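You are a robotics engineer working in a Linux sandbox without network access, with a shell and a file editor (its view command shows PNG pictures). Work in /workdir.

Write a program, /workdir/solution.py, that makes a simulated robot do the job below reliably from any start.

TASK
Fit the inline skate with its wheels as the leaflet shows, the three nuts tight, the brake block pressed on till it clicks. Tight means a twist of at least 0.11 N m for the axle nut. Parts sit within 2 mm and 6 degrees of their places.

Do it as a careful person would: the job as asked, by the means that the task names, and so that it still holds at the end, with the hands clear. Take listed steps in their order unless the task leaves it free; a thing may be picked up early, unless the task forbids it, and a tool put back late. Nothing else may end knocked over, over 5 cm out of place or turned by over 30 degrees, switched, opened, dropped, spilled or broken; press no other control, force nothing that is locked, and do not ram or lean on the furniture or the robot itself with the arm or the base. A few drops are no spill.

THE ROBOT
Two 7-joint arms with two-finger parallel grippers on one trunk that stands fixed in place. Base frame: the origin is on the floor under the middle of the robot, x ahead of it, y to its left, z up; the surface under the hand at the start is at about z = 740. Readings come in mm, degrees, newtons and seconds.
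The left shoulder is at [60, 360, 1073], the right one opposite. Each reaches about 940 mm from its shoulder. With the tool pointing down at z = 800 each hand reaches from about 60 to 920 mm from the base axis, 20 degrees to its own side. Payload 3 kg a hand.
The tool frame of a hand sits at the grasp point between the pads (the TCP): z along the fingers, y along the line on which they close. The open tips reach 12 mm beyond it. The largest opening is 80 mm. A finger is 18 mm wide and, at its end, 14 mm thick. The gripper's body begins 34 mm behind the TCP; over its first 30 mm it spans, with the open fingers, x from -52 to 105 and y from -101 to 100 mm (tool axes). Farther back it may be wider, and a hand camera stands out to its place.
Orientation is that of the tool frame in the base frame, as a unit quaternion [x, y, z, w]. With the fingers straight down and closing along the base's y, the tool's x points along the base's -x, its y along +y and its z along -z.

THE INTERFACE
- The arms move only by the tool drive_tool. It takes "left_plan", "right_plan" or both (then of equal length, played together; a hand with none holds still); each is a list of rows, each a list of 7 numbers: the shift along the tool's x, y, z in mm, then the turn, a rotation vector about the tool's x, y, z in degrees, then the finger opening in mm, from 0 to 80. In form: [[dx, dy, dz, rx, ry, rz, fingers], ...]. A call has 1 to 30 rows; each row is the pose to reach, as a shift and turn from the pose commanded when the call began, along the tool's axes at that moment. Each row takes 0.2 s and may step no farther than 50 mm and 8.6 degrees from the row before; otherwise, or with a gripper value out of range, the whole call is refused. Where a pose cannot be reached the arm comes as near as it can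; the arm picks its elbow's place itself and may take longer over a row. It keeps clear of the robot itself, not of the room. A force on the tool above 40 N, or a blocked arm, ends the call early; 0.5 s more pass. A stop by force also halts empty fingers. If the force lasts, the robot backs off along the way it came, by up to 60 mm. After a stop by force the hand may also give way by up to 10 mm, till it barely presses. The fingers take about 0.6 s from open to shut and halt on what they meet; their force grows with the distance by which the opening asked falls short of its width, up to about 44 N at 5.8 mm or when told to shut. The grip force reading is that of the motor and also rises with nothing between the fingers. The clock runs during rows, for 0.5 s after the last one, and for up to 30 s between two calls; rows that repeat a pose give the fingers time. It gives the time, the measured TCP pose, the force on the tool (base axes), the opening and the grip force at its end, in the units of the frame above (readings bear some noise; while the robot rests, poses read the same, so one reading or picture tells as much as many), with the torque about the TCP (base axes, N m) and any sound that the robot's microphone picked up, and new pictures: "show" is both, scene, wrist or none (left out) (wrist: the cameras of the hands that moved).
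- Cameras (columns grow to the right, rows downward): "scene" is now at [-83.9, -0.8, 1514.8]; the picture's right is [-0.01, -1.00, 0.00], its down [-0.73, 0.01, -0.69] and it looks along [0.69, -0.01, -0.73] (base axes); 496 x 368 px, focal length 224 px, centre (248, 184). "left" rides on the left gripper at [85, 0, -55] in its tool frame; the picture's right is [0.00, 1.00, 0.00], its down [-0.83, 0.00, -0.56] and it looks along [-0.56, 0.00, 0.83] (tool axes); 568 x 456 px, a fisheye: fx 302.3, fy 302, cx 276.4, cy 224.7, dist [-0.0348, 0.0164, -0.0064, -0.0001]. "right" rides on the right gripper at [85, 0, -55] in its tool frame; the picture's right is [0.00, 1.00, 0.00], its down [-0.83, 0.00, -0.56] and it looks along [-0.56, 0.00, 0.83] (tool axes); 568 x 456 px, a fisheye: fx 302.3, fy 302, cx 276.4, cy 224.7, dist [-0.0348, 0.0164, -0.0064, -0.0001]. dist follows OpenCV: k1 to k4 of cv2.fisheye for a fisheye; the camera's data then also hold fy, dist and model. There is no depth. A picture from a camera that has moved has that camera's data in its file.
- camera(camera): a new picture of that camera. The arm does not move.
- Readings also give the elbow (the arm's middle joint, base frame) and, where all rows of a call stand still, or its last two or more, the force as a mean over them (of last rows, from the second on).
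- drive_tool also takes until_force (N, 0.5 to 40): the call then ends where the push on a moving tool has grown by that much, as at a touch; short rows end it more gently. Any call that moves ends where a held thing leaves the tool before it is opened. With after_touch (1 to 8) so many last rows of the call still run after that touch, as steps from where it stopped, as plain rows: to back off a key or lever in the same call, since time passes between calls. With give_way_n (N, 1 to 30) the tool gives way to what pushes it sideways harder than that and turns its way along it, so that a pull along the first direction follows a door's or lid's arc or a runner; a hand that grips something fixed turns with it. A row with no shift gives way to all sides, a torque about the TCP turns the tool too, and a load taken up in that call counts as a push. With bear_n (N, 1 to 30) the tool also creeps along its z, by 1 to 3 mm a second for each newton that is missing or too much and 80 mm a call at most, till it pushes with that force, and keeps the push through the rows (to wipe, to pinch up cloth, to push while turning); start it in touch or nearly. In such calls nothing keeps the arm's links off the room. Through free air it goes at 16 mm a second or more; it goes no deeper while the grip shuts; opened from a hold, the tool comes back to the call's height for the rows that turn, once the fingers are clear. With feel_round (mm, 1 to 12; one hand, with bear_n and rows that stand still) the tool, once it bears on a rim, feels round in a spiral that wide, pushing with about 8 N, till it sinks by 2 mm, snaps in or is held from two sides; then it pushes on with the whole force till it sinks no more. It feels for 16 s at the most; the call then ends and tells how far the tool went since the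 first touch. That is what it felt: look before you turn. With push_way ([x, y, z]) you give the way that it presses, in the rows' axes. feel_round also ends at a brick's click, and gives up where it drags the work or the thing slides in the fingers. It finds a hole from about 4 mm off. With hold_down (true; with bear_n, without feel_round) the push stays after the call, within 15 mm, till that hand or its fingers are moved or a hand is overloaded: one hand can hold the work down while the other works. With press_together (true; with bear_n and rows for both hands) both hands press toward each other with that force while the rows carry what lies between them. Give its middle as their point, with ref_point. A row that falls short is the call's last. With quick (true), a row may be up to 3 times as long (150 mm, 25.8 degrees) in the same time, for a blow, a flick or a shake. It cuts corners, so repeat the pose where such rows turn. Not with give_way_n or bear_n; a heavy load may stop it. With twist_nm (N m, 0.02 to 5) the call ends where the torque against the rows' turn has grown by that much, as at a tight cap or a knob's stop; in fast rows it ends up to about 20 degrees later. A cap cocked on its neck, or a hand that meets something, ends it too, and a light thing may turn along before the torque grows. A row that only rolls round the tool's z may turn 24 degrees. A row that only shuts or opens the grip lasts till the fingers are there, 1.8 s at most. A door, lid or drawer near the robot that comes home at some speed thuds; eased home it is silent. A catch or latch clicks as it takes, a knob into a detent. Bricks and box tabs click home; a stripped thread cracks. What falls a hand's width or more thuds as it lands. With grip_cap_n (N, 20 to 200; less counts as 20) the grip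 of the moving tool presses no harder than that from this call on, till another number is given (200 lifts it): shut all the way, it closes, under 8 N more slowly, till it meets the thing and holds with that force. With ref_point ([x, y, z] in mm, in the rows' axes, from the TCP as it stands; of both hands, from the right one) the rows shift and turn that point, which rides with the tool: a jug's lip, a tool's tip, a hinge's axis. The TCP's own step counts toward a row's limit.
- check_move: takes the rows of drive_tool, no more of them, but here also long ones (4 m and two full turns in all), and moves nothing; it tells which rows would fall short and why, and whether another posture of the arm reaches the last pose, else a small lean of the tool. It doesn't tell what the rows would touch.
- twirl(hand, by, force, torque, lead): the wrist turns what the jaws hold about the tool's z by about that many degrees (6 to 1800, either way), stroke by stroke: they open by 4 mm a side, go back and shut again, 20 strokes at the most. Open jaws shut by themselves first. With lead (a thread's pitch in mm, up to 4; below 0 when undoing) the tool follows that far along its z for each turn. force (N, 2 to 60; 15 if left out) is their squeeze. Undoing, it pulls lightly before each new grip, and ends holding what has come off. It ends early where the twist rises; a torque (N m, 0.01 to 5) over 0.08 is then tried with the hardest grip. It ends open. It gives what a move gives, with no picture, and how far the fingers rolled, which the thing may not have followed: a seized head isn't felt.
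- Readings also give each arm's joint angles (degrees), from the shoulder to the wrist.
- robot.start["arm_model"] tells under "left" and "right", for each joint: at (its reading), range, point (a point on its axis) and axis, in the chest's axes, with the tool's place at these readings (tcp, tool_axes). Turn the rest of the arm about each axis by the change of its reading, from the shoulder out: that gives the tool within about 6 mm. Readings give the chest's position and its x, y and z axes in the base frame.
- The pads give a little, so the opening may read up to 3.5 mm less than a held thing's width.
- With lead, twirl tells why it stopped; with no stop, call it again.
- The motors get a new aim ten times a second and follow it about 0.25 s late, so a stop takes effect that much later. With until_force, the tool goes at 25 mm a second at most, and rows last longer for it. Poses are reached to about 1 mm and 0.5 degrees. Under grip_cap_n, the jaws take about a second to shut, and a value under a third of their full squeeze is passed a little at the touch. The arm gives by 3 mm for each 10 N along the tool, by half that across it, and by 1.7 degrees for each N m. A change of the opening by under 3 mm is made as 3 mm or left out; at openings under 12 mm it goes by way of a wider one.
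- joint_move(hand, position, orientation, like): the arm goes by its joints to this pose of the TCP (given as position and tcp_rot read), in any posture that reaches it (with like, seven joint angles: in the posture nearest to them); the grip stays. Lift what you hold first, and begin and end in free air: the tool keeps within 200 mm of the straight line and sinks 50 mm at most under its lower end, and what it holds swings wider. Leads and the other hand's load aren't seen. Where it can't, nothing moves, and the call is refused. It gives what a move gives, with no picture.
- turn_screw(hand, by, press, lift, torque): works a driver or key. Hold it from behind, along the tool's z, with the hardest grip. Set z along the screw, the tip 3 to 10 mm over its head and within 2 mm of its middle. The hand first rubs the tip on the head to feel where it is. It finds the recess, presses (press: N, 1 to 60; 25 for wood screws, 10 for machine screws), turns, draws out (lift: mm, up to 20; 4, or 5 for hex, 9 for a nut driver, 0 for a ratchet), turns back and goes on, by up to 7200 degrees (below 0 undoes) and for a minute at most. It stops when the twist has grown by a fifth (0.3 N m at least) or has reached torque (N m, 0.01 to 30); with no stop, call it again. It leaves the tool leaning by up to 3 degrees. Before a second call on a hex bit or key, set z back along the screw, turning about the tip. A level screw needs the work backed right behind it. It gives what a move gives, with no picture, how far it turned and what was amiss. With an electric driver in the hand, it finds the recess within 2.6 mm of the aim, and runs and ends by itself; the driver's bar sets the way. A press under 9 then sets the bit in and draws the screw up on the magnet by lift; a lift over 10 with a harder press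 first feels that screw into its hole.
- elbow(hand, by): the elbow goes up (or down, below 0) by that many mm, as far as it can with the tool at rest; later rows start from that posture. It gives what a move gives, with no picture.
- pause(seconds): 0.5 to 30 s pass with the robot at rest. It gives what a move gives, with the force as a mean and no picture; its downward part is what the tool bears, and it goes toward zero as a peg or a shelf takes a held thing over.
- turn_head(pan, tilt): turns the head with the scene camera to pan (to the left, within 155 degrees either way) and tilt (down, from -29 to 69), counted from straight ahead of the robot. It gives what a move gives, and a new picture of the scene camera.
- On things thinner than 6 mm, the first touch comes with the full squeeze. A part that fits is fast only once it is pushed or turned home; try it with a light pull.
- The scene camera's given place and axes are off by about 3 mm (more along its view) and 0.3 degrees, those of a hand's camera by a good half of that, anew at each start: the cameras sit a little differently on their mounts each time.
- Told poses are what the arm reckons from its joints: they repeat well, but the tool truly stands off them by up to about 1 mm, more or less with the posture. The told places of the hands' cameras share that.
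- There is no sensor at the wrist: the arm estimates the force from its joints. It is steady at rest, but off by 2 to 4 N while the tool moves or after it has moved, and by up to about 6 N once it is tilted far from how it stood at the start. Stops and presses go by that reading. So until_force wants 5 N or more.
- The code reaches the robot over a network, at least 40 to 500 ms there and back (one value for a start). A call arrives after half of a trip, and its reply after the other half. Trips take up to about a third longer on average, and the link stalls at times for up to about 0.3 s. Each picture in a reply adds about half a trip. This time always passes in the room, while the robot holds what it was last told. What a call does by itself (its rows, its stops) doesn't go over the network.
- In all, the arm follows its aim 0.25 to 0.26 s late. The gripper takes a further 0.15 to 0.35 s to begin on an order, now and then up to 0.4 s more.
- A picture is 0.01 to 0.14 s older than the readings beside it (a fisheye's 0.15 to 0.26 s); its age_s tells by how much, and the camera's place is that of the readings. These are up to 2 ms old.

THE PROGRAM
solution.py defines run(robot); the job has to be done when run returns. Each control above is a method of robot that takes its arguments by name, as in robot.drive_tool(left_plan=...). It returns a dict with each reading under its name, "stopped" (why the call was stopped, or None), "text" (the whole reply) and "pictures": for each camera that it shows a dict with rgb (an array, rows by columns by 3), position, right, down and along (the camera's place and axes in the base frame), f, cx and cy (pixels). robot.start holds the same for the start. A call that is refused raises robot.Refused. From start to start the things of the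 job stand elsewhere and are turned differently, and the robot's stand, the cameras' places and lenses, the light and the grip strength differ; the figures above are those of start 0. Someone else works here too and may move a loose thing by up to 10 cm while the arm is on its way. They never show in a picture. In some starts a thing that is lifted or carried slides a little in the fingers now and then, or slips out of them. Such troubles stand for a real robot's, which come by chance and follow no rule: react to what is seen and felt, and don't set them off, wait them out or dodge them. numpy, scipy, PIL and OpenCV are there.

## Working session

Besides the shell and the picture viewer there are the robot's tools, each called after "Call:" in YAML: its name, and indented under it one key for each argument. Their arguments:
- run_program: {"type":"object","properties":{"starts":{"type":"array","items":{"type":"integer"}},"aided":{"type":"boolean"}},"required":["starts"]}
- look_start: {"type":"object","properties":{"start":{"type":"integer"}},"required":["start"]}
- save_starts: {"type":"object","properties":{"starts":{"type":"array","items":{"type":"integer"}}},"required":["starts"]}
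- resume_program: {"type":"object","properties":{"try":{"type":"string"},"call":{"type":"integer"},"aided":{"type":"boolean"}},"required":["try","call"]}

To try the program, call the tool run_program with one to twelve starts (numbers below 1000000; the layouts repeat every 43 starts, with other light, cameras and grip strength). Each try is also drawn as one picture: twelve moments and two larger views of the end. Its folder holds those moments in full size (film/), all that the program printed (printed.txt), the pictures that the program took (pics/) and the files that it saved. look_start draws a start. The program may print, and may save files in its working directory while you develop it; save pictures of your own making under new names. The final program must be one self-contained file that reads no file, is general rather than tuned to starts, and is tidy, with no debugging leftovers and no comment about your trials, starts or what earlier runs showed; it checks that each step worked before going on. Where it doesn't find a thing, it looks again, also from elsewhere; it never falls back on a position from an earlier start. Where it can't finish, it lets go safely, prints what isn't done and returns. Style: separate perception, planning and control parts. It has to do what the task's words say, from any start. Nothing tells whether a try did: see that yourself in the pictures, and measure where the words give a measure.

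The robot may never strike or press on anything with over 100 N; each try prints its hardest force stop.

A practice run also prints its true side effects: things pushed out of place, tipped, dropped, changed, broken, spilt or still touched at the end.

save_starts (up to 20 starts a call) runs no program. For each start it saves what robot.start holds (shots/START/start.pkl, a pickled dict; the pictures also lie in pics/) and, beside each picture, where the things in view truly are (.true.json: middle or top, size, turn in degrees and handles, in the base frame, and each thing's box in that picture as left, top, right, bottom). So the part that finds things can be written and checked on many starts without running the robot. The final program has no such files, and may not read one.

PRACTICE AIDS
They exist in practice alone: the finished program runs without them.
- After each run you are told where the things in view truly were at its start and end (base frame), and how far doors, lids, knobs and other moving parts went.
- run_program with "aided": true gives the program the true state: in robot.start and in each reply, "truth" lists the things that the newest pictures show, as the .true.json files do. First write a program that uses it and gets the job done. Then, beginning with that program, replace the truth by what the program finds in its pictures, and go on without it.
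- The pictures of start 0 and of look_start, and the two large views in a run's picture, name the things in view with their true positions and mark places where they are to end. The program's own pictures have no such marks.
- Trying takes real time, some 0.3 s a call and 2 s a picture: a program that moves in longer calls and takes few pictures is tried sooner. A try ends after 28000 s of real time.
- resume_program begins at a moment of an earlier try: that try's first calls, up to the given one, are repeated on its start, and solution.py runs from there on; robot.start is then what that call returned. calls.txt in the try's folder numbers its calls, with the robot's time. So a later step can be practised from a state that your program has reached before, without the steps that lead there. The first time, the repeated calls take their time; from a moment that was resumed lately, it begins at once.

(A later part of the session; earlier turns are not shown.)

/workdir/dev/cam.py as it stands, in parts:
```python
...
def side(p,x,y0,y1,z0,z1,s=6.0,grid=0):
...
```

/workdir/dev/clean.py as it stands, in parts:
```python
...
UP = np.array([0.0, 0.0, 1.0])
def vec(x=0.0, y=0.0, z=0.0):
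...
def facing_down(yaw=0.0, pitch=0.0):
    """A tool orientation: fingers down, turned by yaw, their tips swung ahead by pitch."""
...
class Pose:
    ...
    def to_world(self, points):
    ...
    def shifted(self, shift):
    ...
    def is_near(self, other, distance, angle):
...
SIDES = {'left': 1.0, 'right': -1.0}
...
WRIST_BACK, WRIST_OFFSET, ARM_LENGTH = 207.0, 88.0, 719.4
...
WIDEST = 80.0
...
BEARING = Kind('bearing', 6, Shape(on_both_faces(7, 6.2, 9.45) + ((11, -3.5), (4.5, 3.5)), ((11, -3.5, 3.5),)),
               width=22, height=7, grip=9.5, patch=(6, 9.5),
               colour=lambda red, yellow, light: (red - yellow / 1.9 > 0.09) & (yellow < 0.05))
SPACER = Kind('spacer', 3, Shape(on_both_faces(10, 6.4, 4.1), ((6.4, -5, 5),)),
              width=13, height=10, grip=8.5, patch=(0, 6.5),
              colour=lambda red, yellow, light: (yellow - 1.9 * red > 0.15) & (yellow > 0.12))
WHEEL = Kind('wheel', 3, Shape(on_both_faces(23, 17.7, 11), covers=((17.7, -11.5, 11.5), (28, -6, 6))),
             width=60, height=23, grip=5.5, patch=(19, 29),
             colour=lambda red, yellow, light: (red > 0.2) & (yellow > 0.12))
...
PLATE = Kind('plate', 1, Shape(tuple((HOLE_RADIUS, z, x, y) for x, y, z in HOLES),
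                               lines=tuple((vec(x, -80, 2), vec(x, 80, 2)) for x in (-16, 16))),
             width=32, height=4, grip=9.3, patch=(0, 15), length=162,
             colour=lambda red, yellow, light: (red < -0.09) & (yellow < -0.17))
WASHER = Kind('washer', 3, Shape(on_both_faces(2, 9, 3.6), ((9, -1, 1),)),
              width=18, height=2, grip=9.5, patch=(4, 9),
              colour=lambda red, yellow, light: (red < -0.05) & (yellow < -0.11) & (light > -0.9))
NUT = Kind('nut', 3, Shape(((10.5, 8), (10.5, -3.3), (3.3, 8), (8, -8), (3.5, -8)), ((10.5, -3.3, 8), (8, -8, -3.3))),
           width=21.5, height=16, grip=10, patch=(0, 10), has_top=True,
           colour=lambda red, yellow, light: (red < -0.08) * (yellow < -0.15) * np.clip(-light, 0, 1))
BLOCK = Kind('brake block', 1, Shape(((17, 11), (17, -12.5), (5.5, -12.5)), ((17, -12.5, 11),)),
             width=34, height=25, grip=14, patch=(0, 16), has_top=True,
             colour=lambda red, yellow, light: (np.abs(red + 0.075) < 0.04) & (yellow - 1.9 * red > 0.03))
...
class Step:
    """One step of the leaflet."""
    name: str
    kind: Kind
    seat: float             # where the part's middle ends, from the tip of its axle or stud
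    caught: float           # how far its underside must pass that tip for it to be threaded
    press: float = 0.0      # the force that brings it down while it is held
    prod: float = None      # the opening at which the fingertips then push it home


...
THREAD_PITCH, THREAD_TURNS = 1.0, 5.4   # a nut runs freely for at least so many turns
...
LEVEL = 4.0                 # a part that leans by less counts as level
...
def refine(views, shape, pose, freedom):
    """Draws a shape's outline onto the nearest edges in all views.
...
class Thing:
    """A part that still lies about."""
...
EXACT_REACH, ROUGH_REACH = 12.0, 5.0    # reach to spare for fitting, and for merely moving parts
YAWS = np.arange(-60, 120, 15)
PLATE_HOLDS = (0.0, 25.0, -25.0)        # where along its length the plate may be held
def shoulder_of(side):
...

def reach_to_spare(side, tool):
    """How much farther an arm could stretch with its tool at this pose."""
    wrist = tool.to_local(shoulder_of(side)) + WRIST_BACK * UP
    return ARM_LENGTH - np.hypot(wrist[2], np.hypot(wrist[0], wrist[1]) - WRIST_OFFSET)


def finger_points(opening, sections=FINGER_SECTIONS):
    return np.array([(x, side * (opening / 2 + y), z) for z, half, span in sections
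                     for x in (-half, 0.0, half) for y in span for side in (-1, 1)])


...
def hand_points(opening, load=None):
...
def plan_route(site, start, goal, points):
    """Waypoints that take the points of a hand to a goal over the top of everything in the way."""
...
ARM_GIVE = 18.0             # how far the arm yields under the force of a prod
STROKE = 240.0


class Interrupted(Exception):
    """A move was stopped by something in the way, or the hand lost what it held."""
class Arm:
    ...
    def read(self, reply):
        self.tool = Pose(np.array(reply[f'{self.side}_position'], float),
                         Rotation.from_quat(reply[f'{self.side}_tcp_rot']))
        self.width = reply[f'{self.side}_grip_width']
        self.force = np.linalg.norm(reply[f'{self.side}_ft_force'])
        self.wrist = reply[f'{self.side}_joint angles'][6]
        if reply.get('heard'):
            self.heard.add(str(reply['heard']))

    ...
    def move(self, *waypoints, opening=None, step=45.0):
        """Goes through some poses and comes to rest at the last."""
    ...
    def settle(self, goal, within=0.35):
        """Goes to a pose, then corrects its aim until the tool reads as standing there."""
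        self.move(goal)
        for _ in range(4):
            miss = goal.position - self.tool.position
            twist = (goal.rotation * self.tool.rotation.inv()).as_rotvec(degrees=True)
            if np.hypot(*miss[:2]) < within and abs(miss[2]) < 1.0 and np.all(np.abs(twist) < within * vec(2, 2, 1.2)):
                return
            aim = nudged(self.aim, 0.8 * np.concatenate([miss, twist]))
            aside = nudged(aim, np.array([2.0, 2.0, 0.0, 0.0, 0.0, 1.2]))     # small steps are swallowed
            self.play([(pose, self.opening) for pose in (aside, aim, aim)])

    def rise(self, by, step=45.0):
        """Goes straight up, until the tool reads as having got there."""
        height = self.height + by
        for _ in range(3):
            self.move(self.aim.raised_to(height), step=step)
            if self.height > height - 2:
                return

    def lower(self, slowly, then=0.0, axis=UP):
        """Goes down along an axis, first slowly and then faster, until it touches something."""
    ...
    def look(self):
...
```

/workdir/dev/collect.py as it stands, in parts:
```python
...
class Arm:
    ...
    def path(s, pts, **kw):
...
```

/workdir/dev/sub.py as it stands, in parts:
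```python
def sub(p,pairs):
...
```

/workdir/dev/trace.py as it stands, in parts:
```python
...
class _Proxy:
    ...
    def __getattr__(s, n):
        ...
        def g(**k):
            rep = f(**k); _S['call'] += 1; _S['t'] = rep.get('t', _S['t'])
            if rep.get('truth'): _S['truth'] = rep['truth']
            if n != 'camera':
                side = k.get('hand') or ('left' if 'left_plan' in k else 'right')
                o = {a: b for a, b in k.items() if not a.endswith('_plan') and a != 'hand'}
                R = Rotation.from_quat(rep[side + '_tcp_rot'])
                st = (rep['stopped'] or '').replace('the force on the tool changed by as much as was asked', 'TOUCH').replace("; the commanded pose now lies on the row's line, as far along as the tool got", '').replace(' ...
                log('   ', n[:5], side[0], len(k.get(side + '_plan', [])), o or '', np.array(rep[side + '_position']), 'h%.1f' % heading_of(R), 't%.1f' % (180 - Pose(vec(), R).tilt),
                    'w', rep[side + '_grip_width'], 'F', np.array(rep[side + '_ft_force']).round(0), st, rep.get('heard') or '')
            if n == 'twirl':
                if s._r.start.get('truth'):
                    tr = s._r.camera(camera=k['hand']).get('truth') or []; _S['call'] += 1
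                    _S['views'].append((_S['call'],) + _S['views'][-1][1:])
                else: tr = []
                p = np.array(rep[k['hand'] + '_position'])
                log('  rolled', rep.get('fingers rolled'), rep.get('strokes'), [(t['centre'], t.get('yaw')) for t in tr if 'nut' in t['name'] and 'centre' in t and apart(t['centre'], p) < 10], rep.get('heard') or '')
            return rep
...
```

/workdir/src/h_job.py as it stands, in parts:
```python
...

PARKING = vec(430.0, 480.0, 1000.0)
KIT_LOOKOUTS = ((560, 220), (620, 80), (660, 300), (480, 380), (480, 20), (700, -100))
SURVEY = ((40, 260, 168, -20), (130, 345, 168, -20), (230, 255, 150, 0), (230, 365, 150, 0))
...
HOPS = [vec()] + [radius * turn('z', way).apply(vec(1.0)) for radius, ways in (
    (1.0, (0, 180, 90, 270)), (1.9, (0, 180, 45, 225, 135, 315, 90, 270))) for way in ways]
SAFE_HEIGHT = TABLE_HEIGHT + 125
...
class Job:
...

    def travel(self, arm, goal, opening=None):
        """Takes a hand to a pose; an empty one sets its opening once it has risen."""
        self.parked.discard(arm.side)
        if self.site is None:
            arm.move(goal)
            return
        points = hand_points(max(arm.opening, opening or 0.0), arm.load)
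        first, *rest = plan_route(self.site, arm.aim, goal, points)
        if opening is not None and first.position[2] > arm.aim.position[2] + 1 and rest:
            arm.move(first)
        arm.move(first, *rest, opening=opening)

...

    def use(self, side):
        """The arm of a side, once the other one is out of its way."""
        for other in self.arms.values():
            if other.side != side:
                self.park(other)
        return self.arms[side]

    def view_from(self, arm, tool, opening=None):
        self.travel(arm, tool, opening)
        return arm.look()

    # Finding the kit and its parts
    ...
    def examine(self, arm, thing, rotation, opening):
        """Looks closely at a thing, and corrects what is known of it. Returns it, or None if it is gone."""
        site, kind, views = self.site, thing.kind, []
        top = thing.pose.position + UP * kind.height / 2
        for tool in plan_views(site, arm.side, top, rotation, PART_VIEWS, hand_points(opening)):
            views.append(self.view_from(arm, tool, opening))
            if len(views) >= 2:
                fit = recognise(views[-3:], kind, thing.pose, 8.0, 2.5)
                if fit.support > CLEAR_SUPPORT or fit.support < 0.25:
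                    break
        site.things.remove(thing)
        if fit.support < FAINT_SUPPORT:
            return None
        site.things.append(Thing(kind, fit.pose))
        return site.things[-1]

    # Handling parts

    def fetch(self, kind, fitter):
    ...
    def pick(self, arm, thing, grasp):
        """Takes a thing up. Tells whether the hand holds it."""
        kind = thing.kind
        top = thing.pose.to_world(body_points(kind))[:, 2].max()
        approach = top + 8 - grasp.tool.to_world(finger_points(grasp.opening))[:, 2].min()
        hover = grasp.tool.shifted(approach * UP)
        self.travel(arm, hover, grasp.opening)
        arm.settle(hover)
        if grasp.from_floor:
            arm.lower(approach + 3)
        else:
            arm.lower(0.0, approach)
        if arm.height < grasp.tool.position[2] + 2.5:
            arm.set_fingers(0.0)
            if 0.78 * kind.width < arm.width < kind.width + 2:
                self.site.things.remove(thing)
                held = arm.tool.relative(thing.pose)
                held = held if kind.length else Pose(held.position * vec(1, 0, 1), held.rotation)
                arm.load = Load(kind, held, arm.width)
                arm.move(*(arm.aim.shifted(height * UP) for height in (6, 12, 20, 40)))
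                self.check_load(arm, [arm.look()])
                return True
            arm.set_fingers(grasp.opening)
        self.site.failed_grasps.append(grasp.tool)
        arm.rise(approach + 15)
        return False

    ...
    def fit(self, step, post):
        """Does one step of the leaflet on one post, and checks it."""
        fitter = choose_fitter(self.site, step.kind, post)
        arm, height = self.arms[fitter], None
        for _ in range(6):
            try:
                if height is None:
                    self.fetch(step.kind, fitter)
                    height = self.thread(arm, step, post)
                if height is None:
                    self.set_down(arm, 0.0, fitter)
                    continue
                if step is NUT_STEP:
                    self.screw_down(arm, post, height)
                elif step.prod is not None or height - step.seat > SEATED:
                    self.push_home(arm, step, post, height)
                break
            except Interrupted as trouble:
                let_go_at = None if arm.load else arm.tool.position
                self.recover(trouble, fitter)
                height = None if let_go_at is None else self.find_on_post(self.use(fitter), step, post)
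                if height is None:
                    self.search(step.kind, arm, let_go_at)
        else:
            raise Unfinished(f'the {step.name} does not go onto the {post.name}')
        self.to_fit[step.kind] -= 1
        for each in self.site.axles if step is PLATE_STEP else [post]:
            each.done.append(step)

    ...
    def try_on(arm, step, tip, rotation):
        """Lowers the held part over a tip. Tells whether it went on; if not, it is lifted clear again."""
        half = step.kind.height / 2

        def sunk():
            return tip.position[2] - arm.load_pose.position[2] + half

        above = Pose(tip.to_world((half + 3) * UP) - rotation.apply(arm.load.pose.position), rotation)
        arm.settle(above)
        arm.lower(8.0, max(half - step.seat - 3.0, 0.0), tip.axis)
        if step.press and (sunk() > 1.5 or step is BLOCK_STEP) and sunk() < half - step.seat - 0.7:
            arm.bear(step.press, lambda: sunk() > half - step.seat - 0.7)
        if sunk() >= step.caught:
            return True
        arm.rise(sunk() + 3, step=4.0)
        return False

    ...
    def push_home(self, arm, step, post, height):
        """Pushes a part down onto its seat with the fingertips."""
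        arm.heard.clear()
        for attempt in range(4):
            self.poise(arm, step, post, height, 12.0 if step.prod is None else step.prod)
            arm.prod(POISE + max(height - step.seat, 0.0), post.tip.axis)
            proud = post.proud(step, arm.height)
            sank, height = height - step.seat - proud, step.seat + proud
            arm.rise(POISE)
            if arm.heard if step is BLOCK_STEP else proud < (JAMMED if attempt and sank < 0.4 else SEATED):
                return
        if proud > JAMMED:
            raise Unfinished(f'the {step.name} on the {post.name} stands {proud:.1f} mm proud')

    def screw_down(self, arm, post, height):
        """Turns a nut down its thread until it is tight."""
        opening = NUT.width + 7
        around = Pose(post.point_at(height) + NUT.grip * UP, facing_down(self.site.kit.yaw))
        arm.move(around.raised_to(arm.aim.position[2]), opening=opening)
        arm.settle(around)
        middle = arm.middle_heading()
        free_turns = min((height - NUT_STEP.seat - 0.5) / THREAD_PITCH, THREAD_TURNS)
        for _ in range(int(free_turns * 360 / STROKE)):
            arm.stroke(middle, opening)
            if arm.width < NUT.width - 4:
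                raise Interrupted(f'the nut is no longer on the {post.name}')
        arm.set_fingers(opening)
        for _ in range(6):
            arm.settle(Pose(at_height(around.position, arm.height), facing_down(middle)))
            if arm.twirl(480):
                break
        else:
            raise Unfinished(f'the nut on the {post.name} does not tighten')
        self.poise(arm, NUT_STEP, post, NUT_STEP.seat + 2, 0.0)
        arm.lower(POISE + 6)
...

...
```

```bash
cd /workdir; cat > /tmp/e.py <<'E'
exec(open('/workdir/dev/sub.py').read())
sub('src/b_model.py',[
(("    prod: float = None ","THREAD_PITCH, THREAD_TURNS"),
'''    prod: float = 12.0      # the opening at which the fingertips push it home
    tight: bool = False     # whether it needs that push even if it seems to be down


LOWER_BEARING = Step('lower bearing', BEARING, seat=-39.7, caught=8, tight=True)
SPACER_STEP = Step('spacer', SPACER, seat=-31.2, caught=15, press=10, prod=10.5)
WHEEL_STEP = Step('wheel', WHEEL, seat=-31.3, caught=30, press=10, prod=24, tight=True)
UPPER_BEARING = Step('upper bearing', BEARING, seat=-22.7, caught=8, tight=True)
PLATE_STEP = Step('plate', PLATE, seat=-16.5, caught=10, press=10)
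WASHER_STEP = Step('washer', WASHER, seat=-13.6, caught=8, press=6)
NUT_STEP = Step('nut', NUT, seat=-4.7, caught=4)
BLOCK_STEP = Step('brake block', BLOCK, seat=-3.5, caught=2.5, press=18, prod=0, tight=True)
''')])
sub('src/f_plan.py',[
('''def finger_points(opening''','''def elbow_swing(side, tool, elbow):
    """By how many degrees an elbow has swung out from above the line between shoulder and wrist."""
    line = tool.to_world(-WRIST_BACK * UP) - shoulder_of(side)
    aside = np.cross(UP, line)
    above = np.cross(line, aside) / np.linalg.norm(line)
    return abs(np.degrees(np.arctan2(*np.array([aside, above]) @ (elbow - shoulder_of(side)))))


def finger_points(opening'''),
])
sub('src/g_control.py',[
("STROKE = 240.0\n","STROKE = 240.0\nELBOW_SWING = 22.0          # beyond this the shoulder soon runs out of travel\n"),
("        self.wrist = reply[f'{self.side}_joint angles'][6]\n","        self.wrist = reply[f'{self.side}_joint angles'][6]\n        self.elbow = np.array(reply[f'{self.side}_elbow'], float)\n"),
('''        self.move(goal)
        for _ in range(4):
''','''        self.move(goal)
        for _ in range(4):
            if not self.tool.is_near(goal, 8.0, 5.0):
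                raise Interrupted(f'the {self.side} arm does not get to its place')
'''),
('''    def rise(self, by''','''    def raise_elbow(self):
        """Brings the elbow back up if it has wandered out to the side."""
        if elbow_swing(self.side, self.tool, self.elbow) > ELBOW_SWING:
            self.read(self.robot.elbow(hand=self.side, by=300))
            self.aim = self.tool

    def rise(self, by'''),
])
sub('src/h_job.py',[
("(1.9, (0, 180, 45, 225, 135, 315, 90, 270))) for way in ways]","(1.9, (0, 180, 45, 225, 135, 315, 90, 270)), (2.9, (0, 180))) for way in ways]"),
(("    def travel(self","    def use(self"),
'''    def follow_route(self, arm, goal, opening=None):
        """Takes a hand to a pose; an empty one sets its opening once it has risen."""
        if self.site is None:
            arm.move(goal)
        else:
            points = hand_points(max(arm.opening, opening or 0.0), arm.load)
            first, *rest = plan_route(self.site, arm.aim, goal, points)
            if opening is not None and first.position[2] > arm.aim.position[2] + 1 and rest:
                arm.move(first)
            arm.move(first, *rest, opening=opening)

    def travel(self, arm, goal, opening=None):
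        """Takes a hand to a pose, by way of its parking place if the arm's posture keeps it from there."""
        self.parked.discard(arm.side)
        self.follow_route(arm, goal, opening)
        if not arm.tool.is_near(goal, 15.0, 8.0):
            self.follow_route(arm, parking_of(arm.side))
            arm.raise_elbow()
            self.follow_route(arm, goal, opening)

    def park(self, arm):
        if arm.side not in self.parked:
            self.follow_route(arm, parking_of(arm.side), WIDEST)
            arm.raise_elbow()
            self.parked.add(arm.side)

'''),
("        self.travel(arm, tool, opening)\n        return arm.look()","        self.travel(arm, tool, opening)\n        arm.raise_elbow()\n        return arm.look()"),
("PARKING = vec(430.0, 480.0, 1000.0)\n",""),
('''            return None
        site.things.append(Thing(kind, fit.pose))
''','''            return None
        low = thing.pose.position[2] - fit.pose.position[2]
        if max(fit.pose.tilt, thing.pose.tilt) < LEVEL and abs(low) < 3:    # what it rests on tells its height, too
            fit = refine(views[-3:], kind.shape, fit.pose.shifted(low / 2 * UP), (2, 2, 0, 0, 0, 0))
        site.things.append(Thing(kind, fit.pose))
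'''),
('''        self.travel(arm, hover, grasp.opening)
''','''        self.site.failed_grasps.append(grasp.tool)
        self.travel(arm, hover, grasp.opening)
'''),
('''                self.site.things.remove(thing)
                held''','''                self.site.failed_grasps.pop()
                self.site.things.remove(thing)
                held'''),
('''        self.site.failed_grasps.append(grasp.tool)
        arm.rise(approach''','''        arm.rise(approach'''),
("elif step.prod is not None or height","elif step.tight or height"),
("12.0 if step.prod is None else step.prod","step.prod"),
("arm.lower(8.0, max(half - step.seat - 3.0, 0.0), tip.axis)","arm.lower(12.0, max(half - step.seat - 7.0, 0.0), tip.axis)"),
])
sub('src/f_plan.py',[
("def reach_to_spare(side","def parking_of(side):\n    return Pose(PARKING * vec(1, SIDES[side], 1), facing_down())\n\n\ndef reach_to_spare(side"),
("YAWS = np.arange","PARKING = vec(430.0, 480.0, 1000.0)\nYAWS = np.arange"),
])
sub('dev/trace.py',[
("st, rep.get('heard') or '')\n            if n == 'twirl'","'e%.0f' % elbow_swing(side, Pose(np.array(rep[side + '_position']), R), np.array(rep[side + '_elbow'])), st, rep.get('heard') or '')\n            if n == 'twirl'"),
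])
E
python3 /tmp/e.py && dev/build.sh trace && python3 - <<'E'
import sys; sys.path.insert(0,'/workdir/dev')
from clean import *
print(elbow_swing('left',Pose(vec(427.8,479.7,1000),facing_down()),vec(2,394.8,1391.9)), elbow_swing('left',Pose(vec(554.7,205.4,812.7),facing_down()),vec(285,469,1284)),elbow_swing('right',Pose(vec(659.1,-176.7,1074.7),facing_down()),vec(207.9,-319,1361)))
E
sed -i "s/grep -v -E '^\\\\\[\[0-9\]+ \[0-9\]+s\\\\\] +drive'/&/" dev/sum.sh; cat dev/last.sh
```

```text
1686 /workdir/solution.py
9.179342003154149 36.82978360790599 1.0362561633358964
#!/bin/bash
cat $(ls -d /workdir/runs/*/ | tail -1)printed.txt | sed -e 's/stopped in row \([0-9]*\) ([a-z]* hand): the force on the tool changed by as much as was asked.*/FORCE@\1/' -e "s/\['stopped', 'text'.*//" | grep -v '^ *\[\] *$'
```

Call:
run_program:
  starts: [136,179,139,182,131,143,130,144,133,132,134,137]
  aided: true

```text
start 136: the program ran to its end; ended at 1293 s after 742 calls; force stops 0; side effects: none; picture: runs/027_start136/film.png
truly, at the start (base frame, mm): wheel bearing middle [645.0, 175.0, 763.0], turned -90.0 degrees; wheel bearing middle [705.0, 175.0, 763.0], turned -90.0 degrees; bearing spacer middle [765.0, 175.0, 765.0], turned -90.0 degrees; skate wheel middle [771.0, -254.0, 764.0], turned 29.0 degrees; axle washer middle [825.0, 175.0, 765.0], turned -90.0 degrees; wheel bearing middle [645.0, 240.0, 763.0], turned -90.0 degrees; wheel bearing middle [705.0, 240.0, 763.0], turned -90.0 degrees; bearing spacer middle [765.0, 240.0, 765.0], turned -90.0 degrees; skate wheel middle [818.0, -345.0, 764.0], turned -85.0 degrees; axle washer middle [825.0, 240.0, 765.0], turned -90.0 degrees; wheel bearing middle [645.0, 305.0, 763.0],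 turned -90.0 degrees; wheel bearing middle [705.0, 305.0, 763.0], turned -90.0 degrees; bearing spacer middle [765.0, 305.0, 765.0], turned -90.0 degrees; skate wheel middle [805.0, -435.0, 764.0], turned -90.0 degrees; axle washer middle [825.0, 305.0, 765.0], turned -90.0 degrees; frame plate middle [645.0, -40.0, 764.0], turned -90.0 degrees
truly, at the end (base frame, mm): skate wheel middle [747.0, 30.0, 802.0], turned -17.0 degrees; axle washer middle [747.0, 29.0, 819.0], turned -136.0 degrees; skate wheel middle [746.0, -130.0, 802.0], turned -85.0 degrees; axle washer middle [747.0, -50.0, 819.0], turned -113.0 degrees; skate wheel middle [746.0, -50.0, 802.0], turned -119.0 degrees; axle washer middle [746.0, -130.0, 820.0], turned -111.0 degrees; frame plate middle [747.0, -51.0, 816.0], turned -90.0 degrees; axle nut middle [925.0, -238.0, 760.0], turned 143.0 degrees; axle nut middle [747.0, -50.0, 829.0], turned 104.0 degrees; axle nut middle [746.0, -130.0, 829.0], turned -142.0 degrees; brake block middle [666.0, -287.0, 764.0], turned 70.0 degrees
Stopped, as no nut is to be found within reach.
Not done: nut on the heel axle, brake block on the brake stud.
calls 742 robot time 1293.1 real min 49.4

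start 179: the program ran to its end; ended at 1481 s after 720 calls; force stops 0; side effects: none; picture: runs/027_start179/film.png
truly, at the start (base frame, mm): wheel bearing middle [645.0, 175.0, 763.0], turned -90.0 degrees; wheel bearing middle [705.0, 175.0, 763.0], turned -90.0 degrees; bearing spacer middle [765.0, 175.0, 765.0], turned -90.0 degrees; skate wheel middle [771.0, -254.0, 764.0], turned 29.0 degrees; axle washer middle [825.0, 175.0, 765.0], turned -90.0 degrees; wheel bearing middle [645.0, 240.0, 763.0], turned -90.0 degrees; wheel bearing middle [705.0, 240.0, 763.0], turned -90.0 degrees; bearing spacer middle [765.0, 240.0, 765.0], turned -90.0 degrees; skate wheel middle [818.0, -345.0, 764.0], turned -85.0 degrees; axle washer middle [825.0, 240.0, 765.0], turned -90.0 degrees; wheel bearing middle [645.0, 305.0, 763.0], turned -90.0 degrees; wheel bearing middle [705.0, 305.0, 763.0], turned -90.0 degrees; bearing spacer middle [765.0, 305.0, 765.0], turned -90.0 degrees; skate wheel middle [805.0, -435.0, 764.0], turned -90.0 degrees; axle washer middle [825.0, 305.0, 765.0], turned -90.0 degrees; frame plate middle [645.0, -40.0, 764.0], turned -90.0 degrees
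truly, at the end (base frame, mm): skate wheel middle [747.0, 30.0, 802.0], turned -16.0 degrees; axle washer middle [747.0, 30.0, 819.0], turned -45.0 degrees; skate wheel middle [746.0, -129.0, 802.0], turned -85.0 degrees; axle washer middle [747.0, -50.0, 819.0], turned -89.0 degrees; skate wheel middle [747.0, -50.0, 802.0], turned -121.0 degrees; axle washer middle [747.0, -130.0, 820.0], turned -68.0 degrees; frame plate middle [747.0, -50.0, 817.0], turned -90.0 degrees; axle nut middle [925.0, -238.0, 760.0], turned 143.0 degrees; axle nut middle [747.0, -50.0, 829.0], turned 106.0 degrees; axle nut middle [747.0, -130.0, 829.0], turned -141.0 degrees; brake block middle [666.0, -287.0, 764.0], turned 70.0 degrees
Stopped, as no nut is to be found within reach.
Not done: nut on the heel axle, brake block on the brake stud.
calls 720 robot time 1480.8 real min 54.4

start 139: the program ran to its end; ended at 1358 s after 723 calls; force stops 0; side effects: none; picture: runs/027_start139/film.png
truly, at the start (base frame, mm): wheel bearing middle [595.0, 125.0, 763.0], turned -90.0 degrees; wheel bearing middle [655.0, 125.0, 763.0], turned -90.0 degrees; bearing spacer middle [715.0, 125.0, 765.0], turned -90.0 degrees; skate wheel middle [874.0, -294.0, 764.0], turned 25.0 degrees; axle washer middle [775.0, 125.0, 765.0], turned -90.0 degrees; wheel bearing middle [595.0, 190.0, 763.0], turned -90.0 degrees; wheel bearing middle [655.0, 190.0, 763.0], turned -90.0 degrees; bearing spacer middle [715.0, 190.0, 765.0], turned -90.0 degrees; skate wheel middle [843.0, -424.0, 764.0], turned -140.0 degrees; axle washer middle [775.0, 190.0, 765.0], turned -90.0 degrees; wheel bearing middle [595.0, 255.0, 763.0], turned -90.0 degrees; wheel bearing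 middle [655.0, 255.0, 763.0], turned -90.0 degrees; bearing spacer middle [715.0, 255.0, 765.0], turned -90.0 degrees; skate wheel middle [690.0, -436.0, 764.0], turned -82.0 degrees; axle washer middle [775.0, 255.0, 765.0], turned -90.0 degrees; frame plate middle [595.0, -90.0, 764.0], turned -90.0 degrees
truly, at the end (base frame, mm): skate wheel middle [696.0, -22.0, 802.0], turned -6.0 degrees; axle washer middle [696.0, -22.0, 820.0], turned -44.0 degrees; skate wheel middle [695.0, -181.0, 802.0], turned -140.0 degrees; axle washer middle [696.0, -102.0, 820.0], turned -89.0 degrees; skate wheel middle [696.0, -102.0, 802.0], turned -84.0 degrees; axle washer middle [696.0, -182.0, 820.0], turned -113.0 degrees; frame plate middle [696.0, -102.0, 817.0], turned -90.0 degrees; axle nut middle [696.0, -101.0, 829.0], turned -167.0 degrees; axle nut middle [696.0, -21.0, 829.0], turned -106.0 degrees; axle nut middle [696.0, -181.0, 829.0], turned 180.0 degrees; brake block middle [692.0, 37.0, 803.0], turned 68.0 degrees
The skate is fitted.
calls 723 robot time 1357.5 real min 63.5

start 182: the program ran to its end; ended at 1377 s after 703 calls; force stops 1, the hardest at 40 N; side effects: none; picture: runs/027_start182/film.png
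truly, at the start (base frame, mm): wheel bearing middle [595.0, 125.0, 763.0], turned -90.0 degrees; wheel bearing middle [655.0, 125.0, 763.0], turned -90.0 degrees; bearing spacer middle [715.0, 125.0, 765.0], turned -90.0 degrees; skate wheel middle [874.0, -294.0, 764.0], turned 25.0 degrees; axle washer middle [775.0, 125.0, 765.0], turned -90.0 degrees; wheel bearing middle [595.0, 190.0, 763.0], turned -90.0 degrees; wheel bearing middle [655.0, 190.0, 763.0], turned -90.0 degrees; bearing spacer middle [715.0, 190.0, 765.0], turned -90.0 degrees; skate wheel middle [843.0, -424.0, 764.0], turned -140.0 degrees; axle washer middle [775.0, 190.0, 765.0], turned -90.0 degrees; wheel bearing middle [595.0, 255.0, 763.0], turned -90.0 degrees; wheel bearing middle [655.0, 255.0, 763.0], turned -90.0 degrees; bearing spacer middle [715.0, 255.0, 765.0], turned -90.0 degrees; skate wheel middle [690.0, -436.0, 764.0], turned -82.0 degrees; axle washer middle [775.0, 255.0, 765.0], turned -90.0 degrees; frame plate middle [595.0, -90.0, 764.0], turned -90.0 degrees
truly, at the end (base frame, mm): skate wheel middle [696.0, -23.0, 802.0], turned -8.0 degrees; axle washer middle [696.0, -22.0, 820.0], turned -46.0 degrees; skate wheel middle [695.0, -182.0, 802.0], turned -138.0 degrees; axle washer middle [696.0, -102.0, 819.0], turned -88.0 degrees; skate wheel middle [696.0, -102.0, 802.0], turned -82.0 degrees; axle washer middle [696.0, -182.0, 820.0], turned -113.0 degrees; frame plate middle [696.0, -103.0, 816.0], turned -90.0 degrees; axle nut middle [696.0, -102.0, 829.0], turned -168.0 degrees; axle nut middle [697.0, -22.0, 829.0], turned -106.0 degrees; axle nut middle [696.0, -182.0, 829.0], turned 179.0 degrees; brake block middle [692.0, 36.0, 803.0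], turned 69.0 degrees
The skate is fitted.
calls 703 robot time 1376.8 real min 62.0

start 131: the program ran to its end; ended at 1484 s after 722 calls; force stops 0; side effects: none; picture: runs/027_start131/film.png
truly, at the start (base frame, mm): wheel bearing middle [545.0, 75.0, 763.0], turned -90.0 degrees; wheel bearing middle [605.0, 75.0, 763.0], turned -90.0 degrees; bearing spacer middle [665.0, 75.0, 765.0], turned -90.0 degrees; skate wheel middle [687.0, -328.0, 764.0], turned 50.0 degrees; axle washer middle [725.0, 75.0, 765.0], turned -90.0 degrees; wheel bearing middle [545.0, 140.0, 763.0], turned -90.0 degrees; wheel bearing middle [605.0, 140.0, 763.0], turned -90.0 degrees; bearing spacer middle [665.0, 140.0, 765.0], turned -90.0 degrees; skate wheel middle [728.0, -432.0, 764.0], turned 12.0 degrees; axle washer middle [725.0, 140.0, 765.0], turned -90.0 degrees; wheel bearing middle [545.0, 205.0, 763.0], turned -90.0 degrees; wheel bearing middle [605.0, 205.0, 763.0], turned -90.0 degrees; bearing spacer middle [665.0, 205.0, 765.0], turned -90.0 degrees; skate wheel middle [787.0, -537.0, 764.0], turned -28.0 degrees; axle washer middle [725.0, 205.0, 765.0], turned -90.0 degrees; frame plate middle [545.0, -140.0, 764.0], turned -90.0 degrees
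truly, at the end (base frame, mm): skate wheel middle [646.0, -73.0, 802.0], turned -38.0 degrees; axle washer middle [647.0, -72.0, 820.0], turned -135.0 degrees; skate wheel middle [646.0, -152.0, 802.0], turned 10.0 degrees; axle washer middle [647.0, -153.0, 820.0], turned -90.0 degrees; skate wheel middle [646.0, -232.0, 802.0], turned -28.0 degrees; axle washer middle [646.0, -232.0, 820.0], turned -68.0 degrees; frame plate middle [647.0, -153.0, 817.0], turned -90.0 degrees; axle nut middle [646.0, -232.0, 829.0], turned -171.0 degrees; axle nut middle [647.0, -72.0, 829.0], turned 107.0 degrees; axle nut middle [646.0, -152.0, 829.0], turned 136.0 degrees; brake block middle [642.0, -14.0, 803.0], turned 77.0 degrees
Trying again, as the board is not where it was seen
The skate is fitted.
calls 722 robot time 1483.7 real min 64.6

start 143: the program ran to its end; ended at 425 s after 203 calls; force stops 1, the hardest at 47 N; side effects: none; picture: runs/027_start143/film.png
truly, at the start (base frame, mm): wheel bearing middle [495.0, 75.0, 763.0], turned -90.0 degrees; wheel bearing middle [555.0, 75.0, 763.0], turned -90.0 degrees; bearing spacer middle [615.0, 75.0, 765.0], turned -90.0 degrees; skate wheel middle [465.0, -502.0, 764.0], turned -11.0 degrees; axle washer middle [675.0, 75.0, 765.0], turned -90.0 degrees; wheel bearing middle [495.0, 140.0, 763.0], turned -90.0 degrees; wheel bearing middle [555.0, 140.0, 763.0], turned -90.0 degrees; bearing spacer middle [615.0, 140.0, 765.0], turned -90.0 degrees; skate wheel middle [698.0, -448.0, 764.0], turned -34.0 degrees; axle washer middle [675.0, 140.0, 765.0], turned -90.0 degrees; wheel bearing middle [495.0, 205.0, 763.0], turned -90.0 degrees; wheel bearing middle [555.0,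 205.0, 763.0], turned -90.0 degrees; bearing spacer middle [615.0, 205.0, 765.0], turned -90.0 degrees; skate wheel middle [634.0, -569.0, 764.0], turned -164.0 degrees; axle washer middle [675.0, 205.0, 765.0], turned -90.0 degrees; frame plate middle [495.0, -140.0, 764.0], turned -90.0 degrees
truly, at the end (base frame, mm): wheel bearing middle [532.0, -289.0, 755.0], turned -90.0 degrees; wheel bearing middle [555.0, 76.0, 763.0], turned -90.0 degrees; bearing spacer middle [615.0, 76.0, 765.0], turned -90.0 degrees; skate wheel middle [465.0, -501.0, 764.0], turned -11.0 degrees; axle washer middle [675.0, 76.0, 765.0], turned -90.0 degrees; wheel bearing middle [495.0, 141.0, 763.0], turned -90.0 degrees; wheel bearing middle [555.0, 141.0, 763.0], turned -90.0 degrees; bearing spacer middle [615.0, 141.0, 765.0], turned -90.0 degrees; skate wheel middle [698.0, -447.0, 764.0], turned -34.0 degrees; axle washer middle [675.0, 141.0, 765.0], turned -90.0 degrees; wheel bearing middle [596.0, -150.0, 794.0], turned -90.0 degrees; wheel bearing middle [555.0, 206.0, 763.0], turned -90.0 degrees; bearing spacer middle [615.0, 206.0, 765.0], turned -90.0 degrees; skate wheel middle [634.0, -568.0, 764.0], turned -164.0 degrees; axle washer middle [675.0, 206.0, 765.0], turned -90.0 degrees; frame plate middle [495.0, -139.0, 764.0], turned -90.0 degrees
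Trying again, as the right arm was stopped: stopped in row 11 (right hand): the force on the tool passed its limit at 47 N (the readings are from after the stop
Stopped, as the toe axle is not to be seen.
Not done: lower bearing on the toe axle, lower bearing on the heel axle, spacer on the middle axle, spacer on the toe axle, spacer on the heel axle, wheel on th
calls 203 robot time 424.9 real min 10.8

start 130: the program ran to its end; ended at 758 s after 472 calls; force stops 0; side effects: none; picture: runs/027_start130/film.png
truly, at the start (base frame, mm): wheel bearing middle [495.0, 225.0, 763.0], turned -90.0 degrees; wheel bearing middle [555.0, 225.0, 763.0], turned -90.0 degrees; bearing spacer middle [615.0, 225.0, 765.0], turned -90.0 degrees; skate wheel middle [459.0, -184.0, 764.0], turned 155.0 degrees; axle washer middle [675.0, 225.0, 765.0], turned -90.0 degrees; wheel bearing middle [495.0, 290.0, 763.0], turned -90.0 degrees; wheel bearing middle [555.0, 290.0, 763.0], turned -90.0 degrees; bearing spacer middle [615.0, 290.0, 765.0], turned -90.0 degrees; skate wheel middle [588.0, -302.0, 764.0], turned 110.0 degrees; axle washer middle [675.0, 290.0, 765.0], turned -90.0 degrees; wheel bearing middle [495.0, 355.0, 763.0], turned -90.0 degrees; wheel bearing middle [555.0, 355.0, 763.0], turned -90.0 degrees; bearing spacer middle [615.0, 355.0, 765.0], turned -90.0 degrees; skate wheel middle [548.0, -389.0, 764.0], turned 10.0 degrees; axle washer middle [675.0, 355.0, 765.0], turned -90.0 degrees; frame plate middle [495.0, 10.0, 764.0], turned -90.0 degrees
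truly, at the end (base frame, mm): skate wheel middle [597.0, 0.0, 802.0], turned 151.0 degrees; axle washer middle [596.0, -80.0, 819.0], turned -41.0 degrees; skate wheel middle [597.0, 80.0, 802.0], turned 110.0 degrees; axle washer middle [596.0, 0.0, 820.0], turned -92.0 degrees; skate wheel middle [596.0, -80.0, 802.0], turned 10.0 degrees; frame plate middle [597.0, -1.0, 816.0], turned -90.0 degrees; axle nut middle [837.0, -333.0, 748.0], turned -36.0 degrees; axle nut middle [633.0, -235.0, 760.0], turned 82.0 degrees; axle nut middle [736.0, -303.0, 760.0], turned -91.0 degrees; brake block middle [670.0, -294.0, 764.0], turned 179.0 degrees; blue football shirt middle [816.0, 550.0, 782.0], its own corners (two of the hem, then the upper outer ends) [[752.0, 557.0, 746.0], [831.0, 574.0, 745.0], [844.0, 476.0, 770.0], [761.0, 601.0, 745.0]], the middle of its top edge [909.0, 490.0, 746.0], 15% lying open
Trying again, as the washer slipped out of the left hand
Stopped, as no washer is to be found within reach.
Not done: washer on the heel axle, nut on the middle axle, nut on the toe axle, nut on the heel axle, brake block on the brake stud.
calls 472 robot time 758.3 real min 27.2

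start 144: the program ran to its end; ended at 1080 s after 604 calls; force stops 0; side effects: none; picture: runs/027_start144/film.png
truly, at the start (base frame, mm): wheel bearing middle [545.0, 175.0, 763.0], turned -90.0 degrees; wheel bearing middle [605.0, 175.0, 763.0], turned -90.0 degrees; bearing spacer middle [665.0, 175.0, 765.0], turned -90.0 degrees; skate wheel middle [804.0, -215.0, 764.0], turned 179.0 degrees; axle washer middle [725.0, 175.0, 765.0], turned -90.0 degrees; wheel bearing middle [545.0, 240.0, 763.0], turned -90.0 degrees; wheel bearing middle [605.0, 240.0, 763.0], turned -90.0 degrees; bearing spacer middle [665.0, 240.0, 765.0], turned -90.0 degrees; skate wheel middle [618.0, -285.0, 764.0], turned 10.0 degrees; axle washer middle [725.0, 240.0, 765.0], turned -90.0 degrees; wheel bearing middle [545.0, 305.0, 763.0], turned -90.0 degrees; wheel bearing middle [605.0, 305.0, 763.0], turned -90.0 degrees; bearing spacer middle [665.0, 305.0, 765.0], turned -90.0 degrees; skate wheel middle [535.0, -457.0, 764.0], turned -155.0 degrees; axle washer middle [725.0, 305.0, 765.0], turned -90.0 degrees; frame plate middle [545.0, -40.0, 764.0], turned -90.0 degrees
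truly, at the end (base frame, mm): skate wheel middle [647.0, 30.0, 802.0], turned 102.0 degrees; axle washer middle [647.0, 30.0, 819.0], turned -45.0 degrees; skate wheel middle [646.0, -130.0, 802.0], turned 11.0 degrees; axle washer middle [647.0, -50.0, 820.0], turned -91.0 degrees; skate wheel middle [646.0, -50.0, 802.0], turned -156.0 degrees; axle washer middle [646.0, -130.0, 820.0], turned -79.0 degrees; frame plate middle [647.0, -51.0, 817.0], turned -90.0 degrees; axle nut middle [876.0, -309.0, 748.0], turned -130.0 degrees; axle nut middle [647.0, -50.0, 829.0], turned -126.0 degrees; axle nut middle [646.0, -130.0, 829.0], turned 105.0 degrees; brake block middle [772.0, -320.0, 764.0], turned 164.0 degrees
Stopped, as no nut is to be found within reach.
Not done: nut on the heel axle, brake block on the brake stud.
calls 604 robot time 1080.1 real min 49.2

start 133: the program ran to its end; ended at 1248 s after 659 calls; force stops 0; side effects: none; picture: runs/027_start133/film.png
truly, at the start (base frame, mm): wheel bearing middle [495.0, 175.0, 763.0], turned -90.0 degrees; wheel bearing middle [555.0, 175.0, 763.0], turned -90.0 degrees; bearing spacer middle [615.0, 175.0, 765.0], turned -90.0 degrees; skate wheel middle [441.0, -298.0, 760.0], turned -16.0 degrees; axle washer middle [675.0, 175.0, 765.0], turned -90.0 degrees; wheel bearing middle [495.0, 240.0, 763.0], turned -90.0 degrees; wheel bearing middle [555.0, 240.0, 763.0], turned -90.0 degrees; bearing spacer middle [615.0, 240.0, 765.0], turned -90.0 degrees; skate wheel middle [750.0, -275.0, 764.0], turned 36.0 degrees; axle washer middle [675.0, 240.0, 765.0], turned -90.0 degrees; wheel bearing middle [495.0, 305.0, 763.0], turned -90.0 degrees; wheel bearing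 middle [555.0, 305.0, 763.0], turned -90.0 degrees; bearing spacer middle [615.0, 305.0, 765.0], turned -90.0 degrees; skate wheel middle [717.0, -393.0, 764.0], turned 65.0 degrees; axle washer middle [675.0, 305.0, 765.0], turned -90.0 degrees; frame plate middle [495.0, -40.0, 764.0], turned -90.0 degrees
truly, at the end (base frame, mm): skate wheel middle [597.0, 29.0, 802.0], turned -14.0 degrees; axle washer middle [597.0, 29.0, 820.0], turned -45.0 degrees; skate wheel middle [596.0, -131.0, 802.0], turned 36.0 degrees; axle washer middle [597.0, -51.0, 820.0], turned -88.0 degrees; skate wheel middle [596.0, -51.0, 802.0], turned 63.0 degrees; axle washer middle [596.0, -130.0, 819.0], turned -76.0 degrees; frame plate middle [597.0, -51.0, 817.0], turned -91.0 degrees; axle nut middle [597.0, -51.0, 829.0], turned -105.0 degrees; axle nut middle [596.0, -131.0, 829.0], turned 166.0 degrees; axle nut middle [597.0, 29.0, 829.0], turned 92.0 degrees; brake block middle [593.0, 87.0, 803.0], turned -113.0 degrees; blue football shirt middle [816.0, 500.0, 782.0], its own corners (two of the hem, then the upper outer ends) [[752.0, 508.0, 746.0], [831.0, 525.0, 745.0], [844.0, 427.0, 770.0], [761.0, 551.0, 745.0]], the middle of its top edge [908.0, 440.0, 746.0], 15% lying open
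Trying again, as the bearing slipped out of the left hand
The skate is fitted.
calls 659 robot time 1248.2 real min 59.2

start 132: the program ran to its end; ended at 2629 s after 1581 calls; force stops 0; side effects: none; picture: runs/027_start132/film.png
truly, at the start (base frame, mm): wheel bearing middle [595.0, 175.0, 763.0], turned -90.0 degrees; wheel bearing middle [655.0, 175.0, 763.0], turned -90.0 degrees; bearing spacer middle [715.0, 175.0, 765.0], turned -90.0 degrees; skate wheel middle [700.0, -247.0, 764.0], turned 16.0 degrees; axle washer middle [775.0, 175.0, 765.0], turned -90.0 degrees; wheel bearing middle [595.0, 240.0, 763.0], turned -90.0 degrees; wheel bearing middle [655.0, 240.0, 763.0], turned -90.0 degrees; bearing spacer middle [715.0, 240.0, 765.0], turned -90.0 degrees; skate wheel middle [792.0, -422.0, 764.0], turned -117.0 degrees; axle washer middle [775.0, 240.0, 765.0], turned -90.0 degrees; wheel bearing middle [595.0, 305.0, 763.0], turned -90.0 degrees; wheel bearing middle [655.0, 305.0, 763.0], turned -90.0 degrees; bearing spacer middle [715.0, 305.0, 765.0], turned -90.0 degrees; skate wheel middle [681.0, -393.0, 764.0], turned -3.0 degrees; axle washer middle [775.0, 305.0, 765.0], turned -90.0 degrees; frame plate middle [595.0, -40.0, 764.0], turned -90.0 degrees
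truly, at the end (base frame, mm): skate wheel middle [698.0, 30.0, 802.0], turned -26.0 degrees; axle washer middle [698.0, 30.0, 819.0], turned -45.0 degrees; skate wheel middle [697.0, -130.0, 802.0], turned -117.0 degrees; axle washer middle [697.0, -50.0, 819.0], turned -92.0 degrees; skate wheel middle [697.0, -50.0, 802.0], turned -4.0 degrees; axle washer middle [697.0, -130.0, 819.0], turned -111.0 degrees; frame plate middle [698.0, -51.0, 816.0], turned -90.0 degrees; axle nut middle [697.0, -50.0, 829.0], turned 77.0 degrees; axle nut middle [697.0, -130.0, 829.0], turned 138.0 degrees; axle nut middle [698.0, 30.0, 829.0], turned -111.0 degrees; brake block middle [628.0, 110.0, 764.0], turned 0.0 degrees
Stopped, as the brake block does not go onto the brake stud.
Not done: brake block on the brake stud.
calls 1581 robot time 2629.2 real min 137.1

start 134: the program ran to its end; ended at 1561 s after 717 calls; force stops 0; side effects: none; picture: runs/027_start134/film.png
truly, at the start (base frame, mm): wheel bearing middle [595.0, 225.0, 763.0], turned -90.0 degrees; wheel bearing middle [655.0, 225.0, 763.0], turned -90.0 degrees; bearing spacer middle [715.0, 225.0, 765.0], turned -90.0 degrees; skate wheel middle [556.0, -231.0, 764.0], turned 90.0 degrees; axle washer middle [775.0, 225.0, 765.0], turned -90.0 degrees; wheel bearing middle [595.0, 290.0, 763.0], turned -90.0 degrees; wheel bearing middle [655.0, 290.0, 763.0], turned -90.0 degrees; bearing spacer middle [715.0, 290.0, 765.0], turned -90.0 degrees; skate wheel middle [802.0, -300.0, 764.0], turned -112.0 degrees; axle washer middle [775.0, 290.0, 765.0], turned -90.0 degrees; wheel bearing middle [595.0, 355.0, 763.0], turned -90.0 degrees; wheel bearing middle [655.0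, 355.0, 763.0], turned -90.0 degrees; bearing spacer middle [715.0, 355.0, 765.0], turned -90.0 degrees; skate wheel middle [704.0, -394.0, 764.0], turned -175.0 degrees; axle washer middle [775.0, 355.0, 765.0], turned -90.0 degrees; frame plate middle [595.0, 10.0, 764.0], turned -90.0 degrees
truly, at the end (base frame, mm): skate wheel middle [696.0, -2.0, 802.0], turned 84.0 degrees; axle washer middle [696.0, -82.0, 819.0], turned -134.0 degrees; skate wheel middle [696.0, 78.0, 802.0], turned -112.0 degrees; axle washer middle [697.0, 78.0, 820.0], turned 134.0 degrees; skate wheel middle [695.0, -81.0, 802.0], turned -173.0 degrees; axle washer middle [696.0, -2.0, 820.0], turned -67.0 degrees; frame plate middle [696.0, -2.0, 817.0], turned -90.0 degrees; axle nut middle [696.0, -81.0, 829.0], turned 97.0 degrees; axle nut middle [696.0, 79.0, 829.0], turned -54.0 degrees; axle nut middle [696.0, -1.0, 829.0], turned 35.0 degrees; brake block middle [692.0, 137.0, 803.0], turned 167.0 degrees
Trying again, as the washer slipped out of the left hand
The skate is fitted.
calls 717 robot time 1560.5 real min 69.1

start 137: the program ran to its end; ended at 1365 s after 679 calls; force stops 0; side effects: none; picture: runs/027_start137/film.png
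truly, at the start (base frame, mm): wheel bearing middle [495.0, 125.0, 763.0], turned -90.0 degrees; wheel bearing middle [555.0, 125.0, 763.0], turned -90.0 degrees; bearing spacer middle [615.0, 125.0, 765.0], turned -90.0 degrees; skate wheel middle [775.0, -303.0, 764.0], turned -20.0 degrees; axle washer middle [675.0, 125.0, 765.0], turned -90.0 degrees; wheel bearing middle [495.0, 190.0, 763.0], turned -90.0 degrees; wheel bearing middle [555.0, 190.0, 763.0], turned -90.0 degrees; bearing spacer middle [615.0, 190.0, 765.0], turned -90.0 degrees; skate wheel middle [682.0, -370.0, 764.0], turned 16.0 degrees; axle washer middle [675.0, 190.0, 765.0], turned -90.0 degrees; wheel bearing middle [495.0, 255.0, 763.0], turned -90.0 degrees; wheel bearing middle [555.0, 255.0, 763.0], turned -90.0 degrees; bearing spacer middle [615.0, 255.0, 765.0], turned -90.0 degrees; skate wheel middle [526.0, -487.0, 764.0], turned 68.0 degrees; axle washer middle [675.0, 255.0, 765.0], turned -90.0 degrees; frame plate middle [495.0, -90.0, 764.0], turned -90.0 degrees
truly, at the end (base frame, mm): skate wheel middle [596.0, -182.0, 802.0], turned -19.0 degrees; axle washer middle [597.0, -22.0, 820.0], turned -45.0 degrees; skate wheel middle [597.0, -101.0, 802.0], turned 15.0 degrees; axle washer middle [597.0, -102.0, 820.0], turned -84.0 degrees; skate wheel middle [596.0, -22.0, 802.0], turned 79.0 degrees; axle washer middle [597.0, -182.0, 819.0], turned -68.0 degrees; frame plate middle [597.0, -102.0, 817.0], turned -90.0 degrees; axle nut middle [597.0, -21.0, 829.0], turned 97.0 degrees; axle nut middle [597.0, -101.0, 829.0], turned -33.0 degrees; axle nut middle [596.0, -181.0, 829.0], turned 83.0 degrees; brake block middle [593.0, 37.0, 803.0], turned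 -64.0 degrees; blue football shirt middle [816.0, 450.0, 782.0], its own corners (two of the hem, then the upper outer ends) [[752.0, 458.0, 746.0], [831.0, 475.0, 745.0], [844.0, 377.0, 770.0], [761.0, 501.0, 745.0]], the middle of its top edge [908.0, 390.0, 746.0], 15% lying open
The skate is fitted.
calls 679 robot time 1364.6 real min 63.6
```

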